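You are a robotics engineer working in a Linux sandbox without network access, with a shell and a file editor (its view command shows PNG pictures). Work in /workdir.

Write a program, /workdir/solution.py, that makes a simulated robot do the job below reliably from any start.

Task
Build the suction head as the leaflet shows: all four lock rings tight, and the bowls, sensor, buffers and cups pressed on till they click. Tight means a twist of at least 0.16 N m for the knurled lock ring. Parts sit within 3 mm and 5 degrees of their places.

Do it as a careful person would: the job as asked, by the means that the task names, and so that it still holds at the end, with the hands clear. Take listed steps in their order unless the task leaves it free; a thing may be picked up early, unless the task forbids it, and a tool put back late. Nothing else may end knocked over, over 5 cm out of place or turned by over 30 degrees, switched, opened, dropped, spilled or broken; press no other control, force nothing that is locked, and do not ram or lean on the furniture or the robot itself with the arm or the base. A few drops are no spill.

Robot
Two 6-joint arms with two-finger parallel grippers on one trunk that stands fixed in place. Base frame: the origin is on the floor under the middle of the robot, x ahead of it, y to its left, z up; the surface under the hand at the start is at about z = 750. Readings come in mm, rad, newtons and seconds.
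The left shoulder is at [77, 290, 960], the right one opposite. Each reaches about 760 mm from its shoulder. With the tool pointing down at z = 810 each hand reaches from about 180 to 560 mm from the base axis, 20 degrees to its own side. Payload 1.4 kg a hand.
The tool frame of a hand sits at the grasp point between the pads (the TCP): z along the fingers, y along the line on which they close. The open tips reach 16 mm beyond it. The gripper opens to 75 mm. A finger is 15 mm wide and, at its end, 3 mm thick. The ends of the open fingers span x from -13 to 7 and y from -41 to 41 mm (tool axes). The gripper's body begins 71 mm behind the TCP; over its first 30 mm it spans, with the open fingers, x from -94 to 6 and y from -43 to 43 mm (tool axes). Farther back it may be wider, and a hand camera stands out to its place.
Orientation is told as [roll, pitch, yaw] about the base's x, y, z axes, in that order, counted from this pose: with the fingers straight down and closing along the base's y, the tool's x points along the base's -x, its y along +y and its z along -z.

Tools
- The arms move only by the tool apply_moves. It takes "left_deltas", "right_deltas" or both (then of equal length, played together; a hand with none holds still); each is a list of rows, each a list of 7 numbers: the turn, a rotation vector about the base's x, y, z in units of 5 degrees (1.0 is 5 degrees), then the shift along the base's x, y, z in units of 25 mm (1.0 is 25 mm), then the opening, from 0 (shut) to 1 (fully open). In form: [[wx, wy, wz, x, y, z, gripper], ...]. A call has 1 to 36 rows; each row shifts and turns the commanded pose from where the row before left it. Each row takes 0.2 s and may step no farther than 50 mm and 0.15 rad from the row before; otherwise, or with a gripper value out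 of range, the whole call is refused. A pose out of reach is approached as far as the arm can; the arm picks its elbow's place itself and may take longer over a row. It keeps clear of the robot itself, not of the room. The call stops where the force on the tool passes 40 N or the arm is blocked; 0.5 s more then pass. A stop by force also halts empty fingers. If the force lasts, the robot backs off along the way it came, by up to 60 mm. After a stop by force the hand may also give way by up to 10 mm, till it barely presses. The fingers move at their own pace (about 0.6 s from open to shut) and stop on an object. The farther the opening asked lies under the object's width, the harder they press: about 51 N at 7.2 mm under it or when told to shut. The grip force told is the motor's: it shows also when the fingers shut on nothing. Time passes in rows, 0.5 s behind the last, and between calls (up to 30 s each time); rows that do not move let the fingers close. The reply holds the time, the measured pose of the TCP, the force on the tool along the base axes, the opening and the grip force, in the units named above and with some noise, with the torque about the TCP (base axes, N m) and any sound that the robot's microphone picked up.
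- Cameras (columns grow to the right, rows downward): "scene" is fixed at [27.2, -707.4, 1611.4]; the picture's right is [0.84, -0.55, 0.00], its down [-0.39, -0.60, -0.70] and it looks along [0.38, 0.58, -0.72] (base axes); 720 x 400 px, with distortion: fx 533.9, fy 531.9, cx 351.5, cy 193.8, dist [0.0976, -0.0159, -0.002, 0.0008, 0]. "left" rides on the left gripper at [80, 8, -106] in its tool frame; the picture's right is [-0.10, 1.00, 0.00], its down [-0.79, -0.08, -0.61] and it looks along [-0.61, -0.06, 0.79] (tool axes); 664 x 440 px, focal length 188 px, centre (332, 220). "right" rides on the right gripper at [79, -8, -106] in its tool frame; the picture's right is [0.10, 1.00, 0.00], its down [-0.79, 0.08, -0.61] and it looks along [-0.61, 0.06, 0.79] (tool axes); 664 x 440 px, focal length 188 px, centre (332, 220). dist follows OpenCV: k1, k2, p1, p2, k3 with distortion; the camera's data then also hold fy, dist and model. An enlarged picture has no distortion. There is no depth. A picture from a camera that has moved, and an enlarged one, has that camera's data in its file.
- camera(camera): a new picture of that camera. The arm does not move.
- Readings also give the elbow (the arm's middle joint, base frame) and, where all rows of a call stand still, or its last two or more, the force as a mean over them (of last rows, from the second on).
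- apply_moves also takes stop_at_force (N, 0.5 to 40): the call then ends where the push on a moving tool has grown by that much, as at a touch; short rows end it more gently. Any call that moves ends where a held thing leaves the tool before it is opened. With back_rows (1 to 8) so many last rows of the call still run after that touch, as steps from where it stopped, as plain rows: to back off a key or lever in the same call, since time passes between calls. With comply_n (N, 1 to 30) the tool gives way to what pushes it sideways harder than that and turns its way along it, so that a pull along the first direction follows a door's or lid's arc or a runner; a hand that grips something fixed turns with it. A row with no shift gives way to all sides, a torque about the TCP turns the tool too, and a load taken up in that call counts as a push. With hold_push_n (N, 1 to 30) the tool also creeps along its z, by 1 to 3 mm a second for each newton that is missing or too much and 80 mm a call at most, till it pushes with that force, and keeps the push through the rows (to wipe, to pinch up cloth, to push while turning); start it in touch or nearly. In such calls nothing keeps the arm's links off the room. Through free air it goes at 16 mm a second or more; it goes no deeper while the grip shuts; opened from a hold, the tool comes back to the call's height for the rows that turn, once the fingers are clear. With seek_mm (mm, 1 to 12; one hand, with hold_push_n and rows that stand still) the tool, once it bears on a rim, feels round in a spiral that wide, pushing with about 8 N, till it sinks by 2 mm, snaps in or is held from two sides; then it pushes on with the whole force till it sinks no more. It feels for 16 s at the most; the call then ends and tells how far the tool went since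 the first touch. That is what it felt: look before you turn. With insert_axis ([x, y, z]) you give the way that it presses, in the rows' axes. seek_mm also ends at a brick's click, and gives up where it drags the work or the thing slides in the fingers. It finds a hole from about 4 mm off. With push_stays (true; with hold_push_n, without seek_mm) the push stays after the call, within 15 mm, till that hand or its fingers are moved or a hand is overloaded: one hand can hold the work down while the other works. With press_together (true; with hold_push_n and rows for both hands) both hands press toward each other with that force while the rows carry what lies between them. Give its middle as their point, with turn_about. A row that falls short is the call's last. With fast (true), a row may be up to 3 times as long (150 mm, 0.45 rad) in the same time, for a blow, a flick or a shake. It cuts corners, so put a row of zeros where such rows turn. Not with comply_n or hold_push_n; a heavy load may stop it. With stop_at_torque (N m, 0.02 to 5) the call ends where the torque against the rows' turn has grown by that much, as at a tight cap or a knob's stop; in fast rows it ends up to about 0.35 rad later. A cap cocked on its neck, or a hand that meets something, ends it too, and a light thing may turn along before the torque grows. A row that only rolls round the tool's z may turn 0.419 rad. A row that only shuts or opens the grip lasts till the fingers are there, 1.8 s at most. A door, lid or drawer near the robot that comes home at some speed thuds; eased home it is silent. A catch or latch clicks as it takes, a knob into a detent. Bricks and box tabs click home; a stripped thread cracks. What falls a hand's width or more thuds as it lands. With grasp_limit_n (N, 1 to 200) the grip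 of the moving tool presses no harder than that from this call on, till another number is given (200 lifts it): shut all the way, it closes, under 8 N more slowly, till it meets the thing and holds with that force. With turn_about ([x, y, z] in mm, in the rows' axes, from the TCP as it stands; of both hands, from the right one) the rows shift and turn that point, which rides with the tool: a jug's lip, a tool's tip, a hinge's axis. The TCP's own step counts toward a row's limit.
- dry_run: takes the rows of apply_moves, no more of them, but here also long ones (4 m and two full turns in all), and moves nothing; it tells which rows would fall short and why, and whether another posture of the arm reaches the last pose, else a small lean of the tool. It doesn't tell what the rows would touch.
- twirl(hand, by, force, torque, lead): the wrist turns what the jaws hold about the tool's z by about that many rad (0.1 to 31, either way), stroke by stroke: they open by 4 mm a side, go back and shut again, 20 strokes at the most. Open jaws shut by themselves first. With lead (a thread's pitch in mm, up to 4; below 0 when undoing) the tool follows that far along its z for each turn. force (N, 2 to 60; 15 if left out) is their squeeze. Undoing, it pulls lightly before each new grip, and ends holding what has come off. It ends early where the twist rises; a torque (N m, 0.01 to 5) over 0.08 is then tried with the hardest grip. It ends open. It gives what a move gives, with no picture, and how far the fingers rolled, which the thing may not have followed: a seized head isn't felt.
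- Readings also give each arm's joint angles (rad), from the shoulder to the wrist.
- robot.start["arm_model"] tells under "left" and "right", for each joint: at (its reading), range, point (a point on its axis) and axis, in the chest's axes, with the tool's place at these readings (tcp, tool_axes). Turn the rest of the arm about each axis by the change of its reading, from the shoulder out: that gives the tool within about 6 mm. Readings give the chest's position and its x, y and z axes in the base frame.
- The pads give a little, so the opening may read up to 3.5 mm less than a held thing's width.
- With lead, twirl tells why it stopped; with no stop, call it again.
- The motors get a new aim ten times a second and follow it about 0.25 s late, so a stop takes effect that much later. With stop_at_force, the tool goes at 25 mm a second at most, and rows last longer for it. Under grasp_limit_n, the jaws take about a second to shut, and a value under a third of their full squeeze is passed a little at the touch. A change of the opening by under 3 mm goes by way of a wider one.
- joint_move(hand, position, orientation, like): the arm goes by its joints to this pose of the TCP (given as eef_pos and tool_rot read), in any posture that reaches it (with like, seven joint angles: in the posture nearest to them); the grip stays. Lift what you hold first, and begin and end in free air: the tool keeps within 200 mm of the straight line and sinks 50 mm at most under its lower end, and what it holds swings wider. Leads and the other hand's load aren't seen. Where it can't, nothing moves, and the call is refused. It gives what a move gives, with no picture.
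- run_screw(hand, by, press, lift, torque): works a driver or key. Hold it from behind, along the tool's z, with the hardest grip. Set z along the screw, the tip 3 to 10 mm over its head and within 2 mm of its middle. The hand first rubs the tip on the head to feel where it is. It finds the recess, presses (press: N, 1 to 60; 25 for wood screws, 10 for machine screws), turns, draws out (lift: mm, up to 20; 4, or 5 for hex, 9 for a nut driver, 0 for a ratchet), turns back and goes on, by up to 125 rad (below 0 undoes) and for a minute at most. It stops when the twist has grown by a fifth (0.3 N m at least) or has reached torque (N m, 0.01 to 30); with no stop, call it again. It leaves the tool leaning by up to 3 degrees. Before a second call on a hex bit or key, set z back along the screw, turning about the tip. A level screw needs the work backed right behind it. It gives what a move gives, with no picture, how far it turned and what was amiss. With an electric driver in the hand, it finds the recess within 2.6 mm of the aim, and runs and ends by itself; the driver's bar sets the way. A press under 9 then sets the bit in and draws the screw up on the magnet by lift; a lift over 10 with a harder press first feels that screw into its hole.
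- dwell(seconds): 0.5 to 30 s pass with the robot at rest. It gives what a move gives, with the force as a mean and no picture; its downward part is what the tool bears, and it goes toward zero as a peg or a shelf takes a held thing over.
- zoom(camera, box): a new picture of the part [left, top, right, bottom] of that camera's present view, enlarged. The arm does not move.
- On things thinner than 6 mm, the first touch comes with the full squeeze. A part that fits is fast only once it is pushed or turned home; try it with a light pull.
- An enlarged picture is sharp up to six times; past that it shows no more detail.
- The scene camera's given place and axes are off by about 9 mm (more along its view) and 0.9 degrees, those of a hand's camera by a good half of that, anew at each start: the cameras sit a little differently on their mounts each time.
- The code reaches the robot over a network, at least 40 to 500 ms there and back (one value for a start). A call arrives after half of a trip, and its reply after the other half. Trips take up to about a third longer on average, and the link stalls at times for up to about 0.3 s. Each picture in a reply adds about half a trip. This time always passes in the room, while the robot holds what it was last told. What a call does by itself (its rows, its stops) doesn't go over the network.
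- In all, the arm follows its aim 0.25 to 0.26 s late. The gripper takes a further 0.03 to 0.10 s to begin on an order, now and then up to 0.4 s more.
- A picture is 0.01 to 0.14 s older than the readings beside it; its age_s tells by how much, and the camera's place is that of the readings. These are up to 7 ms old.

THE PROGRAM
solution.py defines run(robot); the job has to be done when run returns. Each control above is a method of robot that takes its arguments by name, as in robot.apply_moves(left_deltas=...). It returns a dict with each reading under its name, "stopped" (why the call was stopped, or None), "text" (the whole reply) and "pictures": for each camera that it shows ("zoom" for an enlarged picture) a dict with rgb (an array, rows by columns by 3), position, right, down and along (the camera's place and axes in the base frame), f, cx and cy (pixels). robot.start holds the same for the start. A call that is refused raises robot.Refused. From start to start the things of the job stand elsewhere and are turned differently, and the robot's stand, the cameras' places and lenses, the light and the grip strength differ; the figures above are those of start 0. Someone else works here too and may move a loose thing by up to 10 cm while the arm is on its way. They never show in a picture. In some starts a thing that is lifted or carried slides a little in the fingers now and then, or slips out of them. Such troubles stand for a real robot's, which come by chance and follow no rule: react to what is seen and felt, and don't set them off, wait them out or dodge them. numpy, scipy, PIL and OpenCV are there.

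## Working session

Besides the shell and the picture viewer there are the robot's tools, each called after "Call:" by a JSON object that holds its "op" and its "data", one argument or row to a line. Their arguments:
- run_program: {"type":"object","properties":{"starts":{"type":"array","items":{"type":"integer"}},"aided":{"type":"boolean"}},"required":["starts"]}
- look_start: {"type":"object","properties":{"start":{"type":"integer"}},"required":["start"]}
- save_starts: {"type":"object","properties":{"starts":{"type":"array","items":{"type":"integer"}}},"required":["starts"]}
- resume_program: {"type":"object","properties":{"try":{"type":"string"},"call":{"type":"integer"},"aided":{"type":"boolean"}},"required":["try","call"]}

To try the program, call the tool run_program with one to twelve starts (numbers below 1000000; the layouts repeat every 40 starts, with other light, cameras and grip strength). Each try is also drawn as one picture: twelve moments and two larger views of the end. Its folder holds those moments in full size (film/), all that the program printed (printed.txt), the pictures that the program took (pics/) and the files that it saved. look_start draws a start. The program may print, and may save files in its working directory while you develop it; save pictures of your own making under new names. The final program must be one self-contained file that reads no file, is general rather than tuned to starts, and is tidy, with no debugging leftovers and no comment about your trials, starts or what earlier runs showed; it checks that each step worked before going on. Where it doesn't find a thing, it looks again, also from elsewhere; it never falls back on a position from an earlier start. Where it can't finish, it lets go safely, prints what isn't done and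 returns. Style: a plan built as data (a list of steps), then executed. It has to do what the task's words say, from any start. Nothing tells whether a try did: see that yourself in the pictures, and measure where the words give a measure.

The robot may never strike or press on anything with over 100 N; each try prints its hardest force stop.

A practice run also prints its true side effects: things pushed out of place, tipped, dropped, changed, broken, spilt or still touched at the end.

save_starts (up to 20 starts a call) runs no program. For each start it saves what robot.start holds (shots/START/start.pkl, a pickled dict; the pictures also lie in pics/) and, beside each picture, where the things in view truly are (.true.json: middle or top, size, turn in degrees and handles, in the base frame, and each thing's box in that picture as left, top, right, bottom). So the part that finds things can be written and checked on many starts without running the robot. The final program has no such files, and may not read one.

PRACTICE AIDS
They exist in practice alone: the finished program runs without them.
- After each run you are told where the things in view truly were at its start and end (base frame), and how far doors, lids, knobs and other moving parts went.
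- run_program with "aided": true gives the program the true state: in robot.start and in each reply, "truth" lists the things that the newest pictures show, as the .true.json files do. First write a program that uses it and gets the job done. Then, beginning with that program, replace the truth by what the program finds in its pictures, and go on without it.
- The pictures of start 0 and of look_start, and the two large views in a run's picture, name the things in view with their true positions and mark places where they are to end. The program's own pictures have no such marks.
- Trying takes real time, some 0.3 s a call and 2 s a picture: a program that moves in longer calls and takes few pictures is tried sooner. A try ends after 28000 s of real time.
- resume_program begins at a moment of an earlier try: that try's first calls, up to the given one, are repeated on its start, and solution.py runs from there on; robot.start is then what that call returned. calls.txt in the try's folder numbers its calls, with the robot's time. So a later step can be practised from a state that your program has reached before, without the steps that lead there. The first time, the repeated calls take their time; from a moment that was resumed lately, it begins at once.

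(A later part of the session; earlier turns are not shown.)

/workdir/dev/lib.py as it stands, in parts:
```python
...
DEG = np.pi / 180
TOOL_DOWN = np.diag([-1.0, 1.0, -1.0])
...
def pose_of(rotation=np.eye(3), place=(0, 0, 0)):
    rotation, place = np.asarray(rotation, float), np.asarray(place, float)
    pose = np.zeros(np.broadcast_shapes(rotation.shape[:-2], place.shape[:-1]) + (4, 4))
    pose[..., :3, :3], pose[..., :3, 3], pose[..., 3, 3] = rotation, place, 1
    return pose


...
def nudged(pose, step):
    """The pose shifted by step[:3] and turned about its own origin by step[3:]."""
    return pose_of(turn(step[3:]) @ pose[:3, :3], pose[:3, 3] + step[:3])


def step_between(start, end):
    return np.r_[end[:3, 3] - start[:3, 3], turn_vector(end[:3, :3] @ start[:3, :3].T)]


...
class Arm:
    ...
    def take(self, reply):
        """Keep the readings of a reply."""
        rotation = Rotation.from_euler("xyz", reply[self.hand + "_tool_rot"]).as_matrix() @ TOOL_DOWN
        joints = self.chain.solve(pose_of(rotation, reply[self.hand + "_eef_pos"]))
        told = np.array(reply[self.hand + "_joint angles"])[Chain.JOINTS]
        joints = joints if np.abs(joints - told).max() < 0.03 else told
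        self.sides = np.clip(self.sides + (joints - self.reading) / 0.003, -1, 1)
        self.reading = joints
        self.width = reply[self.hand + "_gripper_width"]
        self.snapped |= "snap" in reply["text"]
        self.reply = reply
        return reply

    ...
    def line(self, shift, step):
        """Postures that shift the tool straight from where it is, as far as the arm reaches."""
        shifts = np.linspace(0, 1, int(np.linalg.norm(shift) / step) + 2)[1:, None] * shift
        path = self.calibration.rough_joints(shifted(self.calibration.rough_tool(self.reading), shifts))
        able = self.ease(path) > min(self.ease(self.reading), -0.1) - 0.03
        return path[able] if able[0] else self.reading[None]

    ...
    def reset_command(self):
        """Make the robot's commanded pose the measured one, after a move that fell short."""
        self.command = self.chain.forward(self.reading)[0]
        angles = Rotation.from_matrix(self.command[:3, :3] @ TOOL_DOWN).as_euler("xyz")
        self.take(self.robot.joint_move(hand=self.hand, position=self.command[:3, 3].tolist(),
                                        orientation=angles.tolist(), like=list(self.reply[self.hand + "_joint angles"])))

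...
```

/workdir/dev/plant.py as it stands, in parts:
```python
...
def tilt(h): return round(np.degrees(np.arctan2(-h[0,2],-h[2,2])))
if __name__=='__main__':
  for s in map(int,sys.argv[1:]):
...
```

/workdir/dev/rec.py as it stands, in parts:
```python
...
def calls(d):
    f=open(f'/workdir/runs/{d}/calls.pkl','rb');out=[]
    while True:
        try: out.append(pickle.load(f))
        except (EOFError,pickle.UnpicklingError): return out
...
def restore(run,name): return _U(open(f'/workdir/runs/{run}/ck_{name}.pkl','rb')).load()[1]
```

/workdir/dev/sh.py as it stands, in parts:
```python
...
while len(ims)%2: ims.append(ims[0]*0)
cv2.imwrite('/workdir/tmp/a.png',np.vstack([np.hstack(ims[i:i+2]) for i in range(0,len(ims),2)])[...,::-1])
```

```bash
cd /workdir/dev && cat ../src/d_chain.py && python - <<'E'
from rec import *
C=calls('023_start0')
for n in range(488,514):
    r=C[n][2]
    if 't' in r: print(n,C[n][0][:5],len(C[n][1].get('left_deltas',[])),r.get('left_eef_pos'),np.round(np.array(r['left_joint angles'])[[0,1,3,4,5,6]],3).tolist(),r['left_force'])
    else: print(n,C[n][0])
E
```

```text
# ---------------------------------------------------------------- the arms

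class Chain:
    """An arm's nominal kinematics in the robot's base frame."""

    JOINTS = [0, 1, 3, 4, 5, 6]
    SQUARE = np.array([0, 0, 1, 1, 1, 0]) * np.pi / 2

    def __init__(self, start, hand):
        model = start["arm_model"][hand]
        chest = np.round(start["chest position"], 0)
        self.limits = np.array(model["range"])[self.JOINTS]
        self.zero = np.array(model["at"])[self.JOINTS]
        self.points = np.array(model["point"])[self.JOINTS] + chest
        self.axes = unit(np.array(model["axis"])[self.JOINTS])
        axes = Rotation.from_matrix(np.array(model["tool_axes"]).T).as_matrix()
        self.tool = pose_of(axes, np.array(model["tcp"]) + chest)
        tool, self.points, axes = self.forward(self.SQUARE)
        self.points[:, 1] = self.points[0, 1]
        self.zero, self.axes = self.SQUARE, np.round(axes)
        self.tool = pose_of(TOOL_DOWN, [tool[0, 3], self.points[0, 1], tool[2, 3]])
        upper, fore = np.diff(self.points[1:4], axis=0)
        self.straight = self.SQUARE[2] - angle_between(unit(upper), unit(fore))

    def forward(self, joints):
        """The tool's pose, and a point on each joint's axis with that axis."""
        joints = np.asarray(joints)
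        link = pose_of(place=np.zeros(joints.shape[:-1] + (3,)))
        turns = turn((joints - self.zero)[..., None] * self.axes)
        moves = pose_of(turns, self.points - (turns @ self.points[:, :, None])[..., 0])
        points, axes = [], []
        for index in range(6):
            points.append(link[..., :3, :3] @ self.points[index] + link[..., :3, 3])
            axes.append(link[..., :3, :3] @ self.axes[index])
            link = link @ moves[..., index, :, :]
        return link @ self.tool, np.stack(points, -2), np.stack(axes, -2)

    def solve(self, poses):
        """Joint angles for tool poses, elbow up; NaN where the arm is too short."""
        foot = self.points[0]
        wrist = np.array([self.points[5, 0], foot[1], self.points[4, 2]])
        _, shoulder, elbow, knuckle = (self.points[:4, 0] - foot[0]) + 1j * self.points[:4, 2]
        rotation = poses[..., :3, :3] @ TOOL_DOWN
        centre = poses[..., :3, 3] - rotation @ (self.tool[:3, 3] - wrist)
        out = centre - foot
        swing = np.arctan2(out[..., 1], out[..., 0])
        rest = turn(-swing[..., None] * Z) @ rotation
        pitch = np.arctan2(rest[..., 0, 2], rest[..., 2, 2])
        lean = -np.arcsin(np.clip(rest[..., 1, 2], -1, 1))
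        roll = np.arctan2(rest[..., 1, 0], rest[..., 1, 1])
        drop = wrist[0] - foot[0] + 1j * wrist[2] - knuckle
        span = (np.hypot(out[..., 0], out[..., 1]) + 1j * centre[..., 2]
                - drop * np.exp(-1j * pitch) - shoulder)
        upper, fore = elbow - shoulder, knuckle - elbow
        cosine = (abs(span) ** 2 - abs(upper) ** 2 - abs(fore) ** 2) / (2 * abs(upper * fore))
        bend = np.arccos(np.where(np.abs(cosine) < 1, cosine, np.nan)) + np.angle(fore / upper)
        lift = -np.angle(span / (upper + fore * np.exp(-1j * np.nan_to_num(bend))))
        signs = self.axes.sum(1)
        return self.SQUARE + signs * np.stack([swing, lift, bend, pitch - lift - bend, lean, roll], -1)

    def torques(self, tool, points, axes):
        """The arm's weight on each joint in N m, roughly."""
        centres = np.array([points[0], (points[1] + points[2]) / 2, (points[2] + points[3]) / 2,
                            points[4], points[5], carry(tool, [-10, 0, -105])])
        newtons = np.array([0, 12.8, 9.8, 4.4, 3.9, 7.4])
        moments = np.cumsum((centres * newtons[:, None])[::-1], 0)[::-1]
        levers = moments - np.cumsum(newtons[::-1])[::-1, None] * points
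        return (axes * np.cross(levers, -Z)).sum(1) / 1000


class Calibration:
    """Where an arm's tool and camera truly are for its readings, learnt from pictures.

    A Kalman filter holds the foot's pose in the mat's frame, each joint's offset,
    sag under weight and play, the camera's pose on its mount, and a rest that
    is only good near the posture of the last picture.
    """

    FOOT, OFFSET, SAG, PLAY, MOUNT, REST = (slice(6 * n, 6 * n + 6) for n in range(6))
    UNMODELLED = np.diag([0.6] * 3 + [0.002] * 3) ** 2
    WOBBLE = np.diag([0.25] * 3 + [0.001] * 3) ** 2
    DOUBT = np.diag([2.5] * 3 + [0.008] * 3) ** 2

    def __init__(self, chain, mount, base):
        self.chain, self.nominal_mount, self.nominal_base = chain, mount, base
        self.state = np.zeros(36)
        self.state[self.SAG] = [0, 0.0008, 0.001, 0.008, 0.018, 0.02]
        self.state[self.PLAY] = [-0.0028, -0.0008, -0.0003, -0.0004, -0.001, -0.001]
        self.spread = np.diag([25, 25, 10, 0.015, 0.015, 0.04,
                               0.01, 0.02, 0.03, 0.05, 0.04, 0.04,
                               1e-5, 0.001, 0.002, 0.004, 0.007, 0.01,
                               0.0012, 0.0007, 0.0005, 0.0005, 0.0007, 0.0007,
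                               4, 3, 5, 0.007, 0.007, 0.007, 0, 0, 0, 0, 0, 0]) ** 2
        self.anchor = np.full(6, 10.0)

    @property
    def base(self):
        """The robot's base frame in the mat's frame, as this arm's foot has it."""
        foot = pose_of(place=self.chain.points[0])
        return nudged(self.nominal_base @ foot, self.state[self.FOOT]) @ inverse(foot)

    @property
    def stand(self):
        """The frame of the robot's stand: in the midst of the arm's reach, the tool is where it is read."""
        middle, heading = self.chain.points[0] * [0, 0.8, 0] + [380, 0, 950], frame_toward(Z, self.base[:3, 0])
        joints = self.chain.solve(pose_of(TOOL_DOWN, middle))
        return pose_of(heading, self.tool(joints, 0)[:3, 3] - heading @ middle)

    @property
    def mount(self):
        return nudged(self.nominal_mount, self.state[self.MOUNT])

    def errors(self, joints, sides):
        torques = self.chain.torques(*self.chain.forward(joints))
        return self.state[self.OFFSET] + self.state[self.SAG] * torques + self.state[self.PLAY] * sides

    def fade(self, joints):
        return np.exp(-np.linalg.norm(joints - self.anchor) / 1.0)

    def tool(self, joints, sides):
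        """The tool's true pose for joint readings; sides tells where each joint came from."""
        pose = self.base @ self.chain.forward(joints + self.errors(joints, sides))[0]
        return nudged(pose, self.state[self.REST] * self.fade(joints))

    def joints(self, pose, sides=0):
        """The joint readings at which the tool truly has this pose."""
        rest = self.state[self.REST] * np.nan_to_num(self.fade(self.rough_joints(pose)))
        true = self.chain.solve(inverse(self.base) @ nudged(pose, -rest))
        if np.isnan(true).any():
            raise Trouble("a place is out of reach")
        return true - self.errors(true - self.state[self.OFFSET], sides)

    def rough_tool(self, joints):
        return self.base @ self.chain.forward(joints + self.state[self.OFFSET])[0]

    def rough_joints(self, poses):
        return self.chain.solve(inverse(self.base) @ poses) - self.state[self.OFFSET]

    def camera(self, joints, sides):
        """Move the filter to a posture.  Gives the camera's expected pose and how it depends on the state."""
        keep = np.r_[np.ones(30), np.full(6, self.fade(joints))]
        self.state, self.spread, self.anchor = self.state * keep, self.spread * np.outer(keep, keep), joints
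        self.spread[self.REST, self.REST] += (1 - keep[-1] ** 2) * self.UNMODELLED
        base, tool = self.base, self.tool(joints, sides)
        torques = self.chain.torques(*self.chain.forward(joints))
        _, points, axes = self.chain.forward(joints + self.errors(joints, sides))
        points, axes = carry(base, points), axes @ base[:3, :3].T
        pose = tool @ self.mount
        by_joint = np.r_[np.cross(axes, pose[:3, 3] - points).T, axes.T]
        by_foot, by_rest = np.eye(6), np.eye(6)
        by_foot[:3, 3:] = np.cross(np.eye(3), pose[:3, 3] - points[0]).T
        by_rest[:3, 3:] = np.cross(np.eye(3), pose[:3, 3] - tool[:3, 3]).T
        by_mount = np.kron(np.eye(2), tool[:3, :3])
        return pose, np.c_[by_foot, by_joint, by_joint * torques, by_joint * sides, by_mount, by_rest]

    def learn(self, slopes, noise, step, information):
        """Take in a fit that moved a quantity by step; slopes ties it to the state."""
        total = slopes @ self.spread @ slopes.T + noise
        shared = self.spread @ slopes.T
        gained = np.linalg.solve(np.eye(len(step)) + information @ total, information)
        self.state = self.state + shared @ np.linalg.solve(total, step)
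        self.spread = self.spread - shared @ gained @ shared.T
        self.spread = (self.spread + self.spread.T) / 2 + np.diag(np.diag(self.spread)) * 1e-5

    def find_fingers(self, view, opening):
        """Learn the camera's place on the hand from a view of the fingers, and tell if they were found."""
        expected, outline = self.mount, finger_outline(opening)
        spread, noise = self.spread[self.MOUNT, self.MOUNT], np.diag([0.4, 0.3, 0.5] + [0.003] * 3) ** 2
        view.pose = expected
        align_by_edges(view, spread + noise, *outline)
        information, share = align_to_outline(view, expected, spread + noise, [7, 5, 3, 3], lambda eye: outline)
        print('fingers', share, step_between(expected, view.pose) * [1, 1, 1, 57, 57, 57])  # DEV
        if share > 0.6:
            self.learn(np.eye(36)[self.MOUNT], noise, step_between(expected, view.pose), information)
        return share > 0.6

    def locate(self, view, joints, sides):
        """Set a view's pose by the fixture's edges in it, learn from it, and tell if they were found."""
        expected, slopes = self.camera(joints, sides)
        spread = slopes @ self.spread @ slopes.T + self.WOBBLE
        across = np.c_[np.eye(3) / 200, np.cross(np.eye(3), expected[:3, 2]).T]
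        doubt = np.sqrt(np.linalg.eigvalsh(across @ spread @ across.T)[-1])
        view.pose = expected
        if doubt > 0.05:
            align_by_blue(view, spread)
        elif view.shows(view.project(fixture_outline(view.eye)[0])).sum() < 25:
            return False
        begin, best = view.pose, (0, expected)
        for searching in (False, True):
            view.pose = begin
            if searching:
                align_by_edges(view, self.DOUBT + spread * min(1, (0.02 / doubt) ** 2), *fixture_outline(view.eye))
            reaches = [reach for reach in (10, 7) if reach < 2.5 * doubt * view.f and not searching]
            share = align_to_outline(view, expected, spread + self.DOUBT, reaches + [4.5, 3, 2.5])[1]
            best = max(best, (share - 0.05 * searching, view.pose), key=lambda pair: pair[0])
            if share > 0.8:
                break
        for loosen in (0 * self.DOUBT, self.DOUBT):
            view.pose, total = best[1], spread + slopes[:, self.REST] @ loosen @ slopes[:, self.REST].T
            information, share = align_to_outline(view, expected, total, [2.5, 2])
            step = step_between(expected, view.pose)
            surprise = step @ np.linalg.solve(total, step)
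            if best[0] < 0.7 or (share > best[0] - 0.12 and surprise < 60):
                break
        if loosen.any(): print('    LOOSE', round(best[0], 2), round(share, 2), step * [1, 1, 1, 57, 57, 57])  # DEV
        view.share, view.chi, view.doubt, view.step, view.searched = share, surprise, doubt * view.f, step, searching  # DEV
        if share < 0.55 or surprise > 200 * share ** 3:
            view.pose = expected
            return False
        self.spread[self.REST, self.REST] += loosen
        self.learn(slopes, self.WOBBLE, step, information)
        return True


488 zoom
489 apply 18 [458.4, 351.7, 860.4] [-0.349, 0.742, 1.389, 1.019, 0.986, -0.106] [1.2, -0.3, 2.4]
490 camera
491 zoom
492 apply 16 [454.6, 271.4, 849.5] [0.035, 0.485, 1.731, 0.845, 1.745, 1.587] [-0.2, 0.3, 0.6]
493 camera
494 zoom
495 apply 1 [455.6, 269.9, 802.1] [0.038, 0.572, 1.805, 0.684, 1.744, 1.588] [2.1, 0.8, 1.8]
496 apply 5 [455.1, 268.5, 787.4] [0.04, 0.6, 1.829, 0.628, 1.742, 1.59] [-0.4, -0.1, 1.0]
497 apply 5 [455.4, 270.3, 786.6] [0.037, 0.604, 1.824, 0.634, 1.742, 1.59] [-1.4, 0.6, 1.9]
498 apply 5 [454.2, 270.4, 785.0] [0.037, 0.609, 1.822, 0.635, 1.744, 1.593] [-3.1, 0.8, 1.5]
499 apply 2 [458.0, 271.3, 775.8] [0.035, 0.625, 1.841, 0.578, 1.744, 1.587] [0.7, 0.2, 2.8]
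500 zoom
501 apply 4 [460.1, 271.8, 793.3] [0.035, 0.585, 1.831, 0.616, 1.744, 1.581] [-2.8, 0.0, -2.5]
502 apply 5 [457.7, 269.9, 788.5] [0.04, 0.609, 1.808, 0.646, 1.745, 1.59] [0.2, 1.9, 1.9]
503 apply 5 [456.9, 269.8, 788.6] [0.04, 0.607, 1.808, 0.648, 1.745, 1.587] [-0.9, 0.3, 2.4]
504 apply 5 [454.7, 268.9, 786.2] [0.042, 0.609, 1.817, 0.644, 1.744, 1.593] [-1.1, 1.0, 1.2]
505 apply 2 [457.4, 268.5, 776.5] [0.042, 0.632, 1.827, 0.6, 1.744, 1.593] [1.6, 0.9, 1.1]
506 zoom
507 apply 4 [458.8, 268.5, 794.2] [0.042, 0.585, 1.824, 0.634, 1.744, 1.593] [2.8, -0.1, -3.8]
508 apply 5 [457.0, 267.8, 787.7] [0.042, 0.611, 1.806, 0.649, 1.74, 1.599] [-0.4, 0.9, 1.1]
509 apply 5 [455.2, 269.3, 787.0] [0.04, 0.613, 1.806, 0.656, 1.744, 1.597] [-1.4, 0.5, 2.2]
510 apply 5 [455.1, 268.8, 786.3] [0.042, 0.614, 1.806, 0.656, 1.745, 1.595] [-1.3, 0.7, 2.2]
511 apply 2 [459.9, 268.5, 778.7] [0.042, 0.637, 1.806, 0.62, 1.744, 1.595] [-0.5, 0.1, 1.7]
512 zoom
513 apply 4 [461.4, 268.3, 796.9] [0.042, 0.595, 1.791, 0.668, 1.744, 1.595] [-2.2, -0.3, -1.1]
```

```bash
cd /workdir/dev && python - <<'E'
from rec import *
np.set_printoptions(precision=1,suppress=True)
for run in ['023_start0','023_start3','023_start13']:
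  for k in range(0,23,2):
    try: b,_=restore(run,str(k))
    except Exception as e: break
    print(run,k,*[ (a.lead*1000).T.round(0).astype(int).tolist() for a in b.arms])
E
cat devlog.py
```

```text
023_start0 0 [[-4, 5], [-16, 12], [-10, 13], [-9, 7], [-5, 9], [-3, 11]] [[-5, 4], [-14, 15], [-17, 11], [-10, 8], [-8, 6], [-9, 6]]
023_start0 2 [[0, 8], [-16, 11], [-10, 13], [-7, 9], [-5, 10], [0, 10]] [[-7, 2], [-12, 15], [-21, 2], [-4, 11], [-10, 3], [-11, 0]]
023_start0 4 [[0, 8], [-16, 11], [-10, 13], [-7, 9], [-5, 10], [0, 10]] [[-3, 5], [-10, 18], [-24, -1], [-1, 15], [-9, 6], [-10, 1]]
023_start0 6 [[0, 8], [-14, 12], [-38, -27], [16, 27], [-3, 14], [-8, 2]] [[1, 9], [-15, 18], [-30, -10], [2, 15], [-7, 8], [-3, 11]]
023_start0 8 [[4, 9], [-11, 16], [-44, -41], [38, 38], [3, 20], [-2, 14]] [[0, 7], [-6, 17], [-49, -35], [27, 34], [-16, 2], [16, 29]]
023_start0 10 [[-1, 4], [-12, 12], [-29, -15], [5, 18], [-5, 15], [-5, 4]] [[-2, 8], [-12, 12], [-24, -2], [1, 12], [-7, 11], [10, 23]]
023_start3 0 [[-6, 4], [-12, 12], [-11, 11], [-8, 6], [-7, 5], [-4, 8]] [[-5, 6], [-11, 16], [-17, 7], [-6, 9], [-6, 7], [-7, 7]]
023_start3 2 [[-6, 4], [-12, 12], [-11, 11], [-8, 6], [-7, 5], [-4, 8]] [[-6, 3], [-14, 14], [-15, 8], [-6, 9], [-5, 5], [-8, 7]]
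023_start3 4 [[-6, 4], [-12, 12], [-11, 11], [-8, 6], [-7, 5], [-4, 8]] [[-10, -3], [-16, 11], [-14, 6], [-6, 7], [-10, 1], [-10, 3]]
023_start3 6 [[-6, 4], [-12, 12], [-11, 11], [-8, 6], [-7, 5], [-4, 8]] [[-8, 0], [-11, 18], [-20, -4], [2, 12], [-6, 6], [-10, 3]]
023_start3 8 [[-6, 4], [-12, 12], [-11, 11], [-8, 6], [-7, 5], [-4, 8]] [[-3, 8], [-14, 13], [-13, 7], [-7, 6], [-4, 9], [9, 24]]
023_start3 10 [[-6, 4], [-12, 12], [-11, 11], [-8, 6], [-7, 5], [-4, 8]] [[-2, 8], [-13, 15], [-13, 7], [-7, 7], [-6, 6], [15, 31]]
023_start3 12 [[-4, 6], [-14, 10], [-10, 11], [-10, 4], [-9, 4], [-6, 6]] [[-5, 4], [-18, 9], [-14, 7], [-8, 7], [-4, 9], [7, 19]]
023_start3 14 [[2, 8], [-8, 22], [-24, -15], [8, 14], [1, 16], [3, 14]] [[-11, -3], [-12, 13], [-13, 8], [-4, 10], [-10, -1], [16, 33]]
023_start3 16 [[-1, 7], [-11, 20], [-23, -12], [6, 11], [0, 15], [2, 13]] [[-9, -3], [-13, 12], [-13, 3], [0, 10], [-14, -1], [19, 32]]
023_start3 18 [[-1, 7], [-11, 20], [-23, -12], [6, 11], [0, 15], [2, 13]] [[-12, -7], [-15, 8], [-10, 8], [-7, 6], [-15, -3], [18, 30]]
023_start3 20 [[-1, 7], [-11, 20], [-23, -12], [6, 11], [0, 15], [2, 13]] [[-14, -5], [-11, 16], [-16, -1], [-1, 10], [-14, -1], [18, 32]]
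023_start3 22 [[-1, 7], [-11, 20], [-23, -12], [6, 11], [0, 15], [2, 13]] [[-13, -8], [-10, 15], [-13, 3], [-1, 9], [-12, -1], [17, 28]]
023_start13 0 [[-4, 7], [-13, 15], [-14, 13], [-6, 8], [-9, 4], [-4, 8]] [[-5, 5], [-13, 12], [-11, 10], [-8, 5], [-6, 6], [-5, 7]]
023_start13 2 [[-5, 5], [-16, 10], [-15, 11], [-5, 9], [-8, 6], [-7, 4]] [[-3, 9], [-11, 15], [-16, 4], [-4, 8], [-6, 7], [-3, 9]]
023_start13 4 [[-5, 6], [-14, 10], [-14, 8], [-6, 8], [-8, 6], [-6, 5]] [[-3, 9], [-11, 15], [-13, 4], [-3, 9], [-7, 5], [-3, 10]]
023_start13 6 [[-5, 6], [-14, 10], [-14, 8], [-6, 8], [-8, 6], [-6, 5]] [[-2, 8], [-12, 12], [-17, -3], [1, 12], [-7, 4], [-4, 6]]
023_start13 8 [[-6, 5], [-17, 7], [-11, 16], [-18, 3], [-5, 11], [-4, 8]] [[-7, 1], [-17, 2], [-4, 16], [-17, -2], [-7, 5], [2, 15]]
023_start13 10 [[-3, 8], [-17, 8], [-16, 11], [-7, 10], [-7, 8], [2, 13]] [[-5, 2], [-15, 3], [-6, 14], [-16, 0], [-6, 6], [4, 18]]
023_start13 12 [[-7, 4], [-14, 8], [-13, 11], [-8, 6], [-11, 6], [-12, 1]] [[-3, 6], [-12, 9], [-8, 10], [-11, 2], [-5, 5], [13, 31]]
023_start13 14 [[-4, 8], [-19, -1], [-1, 32], [-20, -1], [-5, 9], [-22, -11]] [[-5, 4], [-10, 12], [-10, 6], [-5, 7], [-2, 8], [12, 25]]
023_start13 16 [[-6, 7], [-16, 0], [-2, 29], [-19, 0], [-4, 10], [-22, -12]] [[-6, 5], [-11, 10], [-8, 9], [-1, 9], [-3, 9], [12, 24]]
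023_start13 18 [[-6, 7], [-16, 0], [-2, 29], [-19, 0], [-4, 10], [-22, -12]] [[-9, 4], [-17, 0], [-6, 13], [-1, 9], [-4, 8], [11, 23]]
023_start13 20 [[-6, 7], [-16, 0], [-2, 29], [-19, 0], [-4, 10], [-22, -12]] [[-11, 3], [-19, -4], [-7, 9], [1, 9], [-6, 8], [8, 21]]
023_start13 22 [[-6, 7], [-16, 0], [-2, 29], [-19, 0], [-4, 10], [-22, -12]] [[-15, 2], [-14, 6], [-11, -1], [8, 14], [-6, 9], [5, 20]]

import pickle, sys, time, traceback
class Recorder:
    """logs every call to calls.pkl (a stream of pickles; pictures as png)"""
    def __init__(s, robot):
        s.r, s.start, s.Refused, s.n = robot, robot.start, robot.Refused, 0
        s.file = open('calls.pkl', 'wb'); s.put('start', {}, robot.start)
    def put(s, name, args, reply):
        reply = dict(reply)
        reply['pictures'] = {c: dict(p, rgb=cv2.imencode('.png', p['rgb'], [cv2.IMWRITE_PNG_COMPRESSION, 1])[1]) for c, p in reply.get('pictures', {}).items()}
        pickle.dump((name, args, reply), s.file); s.file.flush()
    def __getattr__(s, name):
        def call(**args):
            reply = getattr(s.r, name)(**args); s.n += 1; s.put(name, args, reply); return reply
        return call
np.set_printoptions(precision=2, suppress=True, linewidth=200)
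def run(robot):
    global REC
    out = sys.stdout; sys.stdout = open('dev.txt', 'w', buffering=1); t = time.time(); REC = Recorder(robot); end = None
    try: end = main(REC)
    except Exception:
        traceback.print_exc(file=sys.stdout); end = traceback.format_exc()[-300:]
    sys.stdout = out
    print('wall %.0f cpu %.0f' % (time.time() - t, time.process_time()), end or '')

import os
DEV = dict(views=[], k=0)
def dev_view(arm, view):
    view.n = REC.n
    DEV['views'].append(dict(n=REC.n, tag='wide' if view.f < 200 else 'zoom', hand=arm.hand, pose=view.pose, located=view.located, tool=arm.pose, mount=arm.calibration.mount, width=arm.width, reading=arm.reading, sides=arm.sides))
    pickle.dump(DEV['views'], open('views.pkl', 'wb'))
    if hasattr(view, 'share') and (not view.located or view.share < 0.6 or view.chi > 30): print('    view', REC.n, view.located, 'f %.0f share %.2f chi %.0f' % (view.f, view.share, view.chi), view.step * [1, 1, 1, 57, 57, 57])
def dev_part(views, shape, pose, tag):
    os.makedirs('fits', exist_ok=True); kind = [k for k in SHAPES if SHAPES[k] is shape][0]
    for v in views:
        im = np.clip(255 * (v.rgb / 255.) ** 0.7 * (1 - 0.25 * (v.hidden[..., None] > 0)), 0, 255).astype(np.uint8)
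        p = np.r_[carry(pose, shape.outline(carry(inverse(pose), v.eye), 1.5)[0])]
        for pts, col in ((p, (0, 255, 0)), (fixture_outline(v.eye)[0], (255, 0, 255))):
            for u in v.project(pts):
                if abs(u).max() < 2000: cv2.circle(im, tuple(np.round(u * 8).astype(int).tolist()), 8, col, -1, cv2.LINE_AA, 3)
        cv2.putText(im, '%d %s' % (v.n, tag), (5, 18), 0, 0.6, (255, 255, 0), 2)
        cv2.imwrite('fits/%04d_%s_%s.jpg' % (v.n, tag, kind), im[..., ::-1], [cv2.IMWRITE_JPEG_QUALITY, 85])
    pickle.dump((tag, kind, [v.n for v in views], pose), open('fits.pkl', 'ab'))
class _P(pickle.Pickler):
    def persistent_id(s, o): return 'robot' if isinstance(o, Recorder) else None
class _U(pickle.Unpickler):
    def persistent_load(s, i): return REC
    def find_class(s, m, n): return globals()[n] if n in ('Bench', 'Arm', 'Chain', 'Calibration', 'Part', 'Solid', 'Stop') else super().find_class(m, n)
def checkpoint(state, name):
    import copyreg, types
    mod = sys.modules.setdefault(Bench.__module__, types.ModuleType(Bench.__module__))
    for k, v in list(globals().items()):
        if isinstance(v, type): setattr(mod, k, v)
    _P(open('ck_%s.pkl' % name, 'wb')).dump((REC.n, state)); print('CHECKPOINT', name, REC.n)
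def restore(run, name):
    REC.n, state = _U(open('/workdir/runs/%s/ck_%s.pkl' % (run, name), 'rb')).load(); return state
def say(tag, r, hand):
    import re
    extra = [l for l in r['text'].splitlines() if not re.match(r'(t|\w+ joints allow[^:]*|left_\w[\w ]*|right_\w[\w ]*|chest \w+):', l)]
    print('  ', tag, REC.n, 't %.1f' % r['t'], 'F', np.array(r[hand + '_force']), 'M', np.array(r[hand + '_ft_torque']), 'w', r[hand + '_gripper_width'], r['stopped'] or '', ' | '.join(extra))
```

```bash
cd /workdir/dev && cat > drift.py <<'E'
"""drift.py run..: summed rows minus the measured pose"""
from rec import *
import sys
def series(run,h):
    C=calls(run); r=C[0][2]
    P=lambda r: pose_of(Rotation.from_euler('xyz',r[h+'_tool_rot']).as_matrix()@TOOL_DOWN,r[h+'_eef_pos'])
    cmd=P(r); out=[]
    for n,(name,a,r) in enumerate(C):
        if h+'_eef_pos' not in r: continue
        ev=''
        for row in a.get(h+'_deltas',[]): cmd=nudged(cmd,np.r_[np.array(row[3:6])*25,np.array(row[:3])*5*DEG])
        if r['stopped'] and h+'_deltas' in a or name=='joint_move': cmd=P(r); ev='stop'
        elif r['stopped']: ev='other'
        if h+'_deltas' in a or ev: out.append((n,*step_between(P(r),cmd),{'':0,'stop':1,'other':2}[ev],a.get('fast',0)))
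    return np.array(out,float)
if __name__=='__main__':
    ims=[]
    for run in sys.argv[1:]:
        for h in ('left','right'):
            S=series(run,h); im=np.full((300,1400,3),255,np.uint8)
            for y,k in ((75,3),(225,1500)):
                cv2.line(im,(0,y),(1400,y),(0,0,0),1)
            for s in S:
                x=int(s[0]*1.3)
                if s[7]: cv2.line(im,(x,0),(x,300),(255,0,255) if s[7]==1 else (200,200,0),1)
                if s[8]: cv2.circle(im,(x,295),2,(0,0,0),-1)
                for j,col in enumerate([(255,0,0),(0,170,0),(0,0,255)]):
                    cv2.circle(im,(x,int(75-s[1+j]*3)),1,col,-1); cv2.circle(im,(x,int(225-s[4+j]*1500)),1,col,-1)
            cv2.putText(im,run+' '+h,(5,15),0,0.5,(0,0,0),1); cv2.line(im,(0,299),(1400,299),(0,0,0),1); ims.append(im)
    cv2.imwrite('/workdir/tmp/a.png',np.vstack(ims)[...,::-1])
E
python drift.py 023_start0 023_start3
```

```text
(no output)
```

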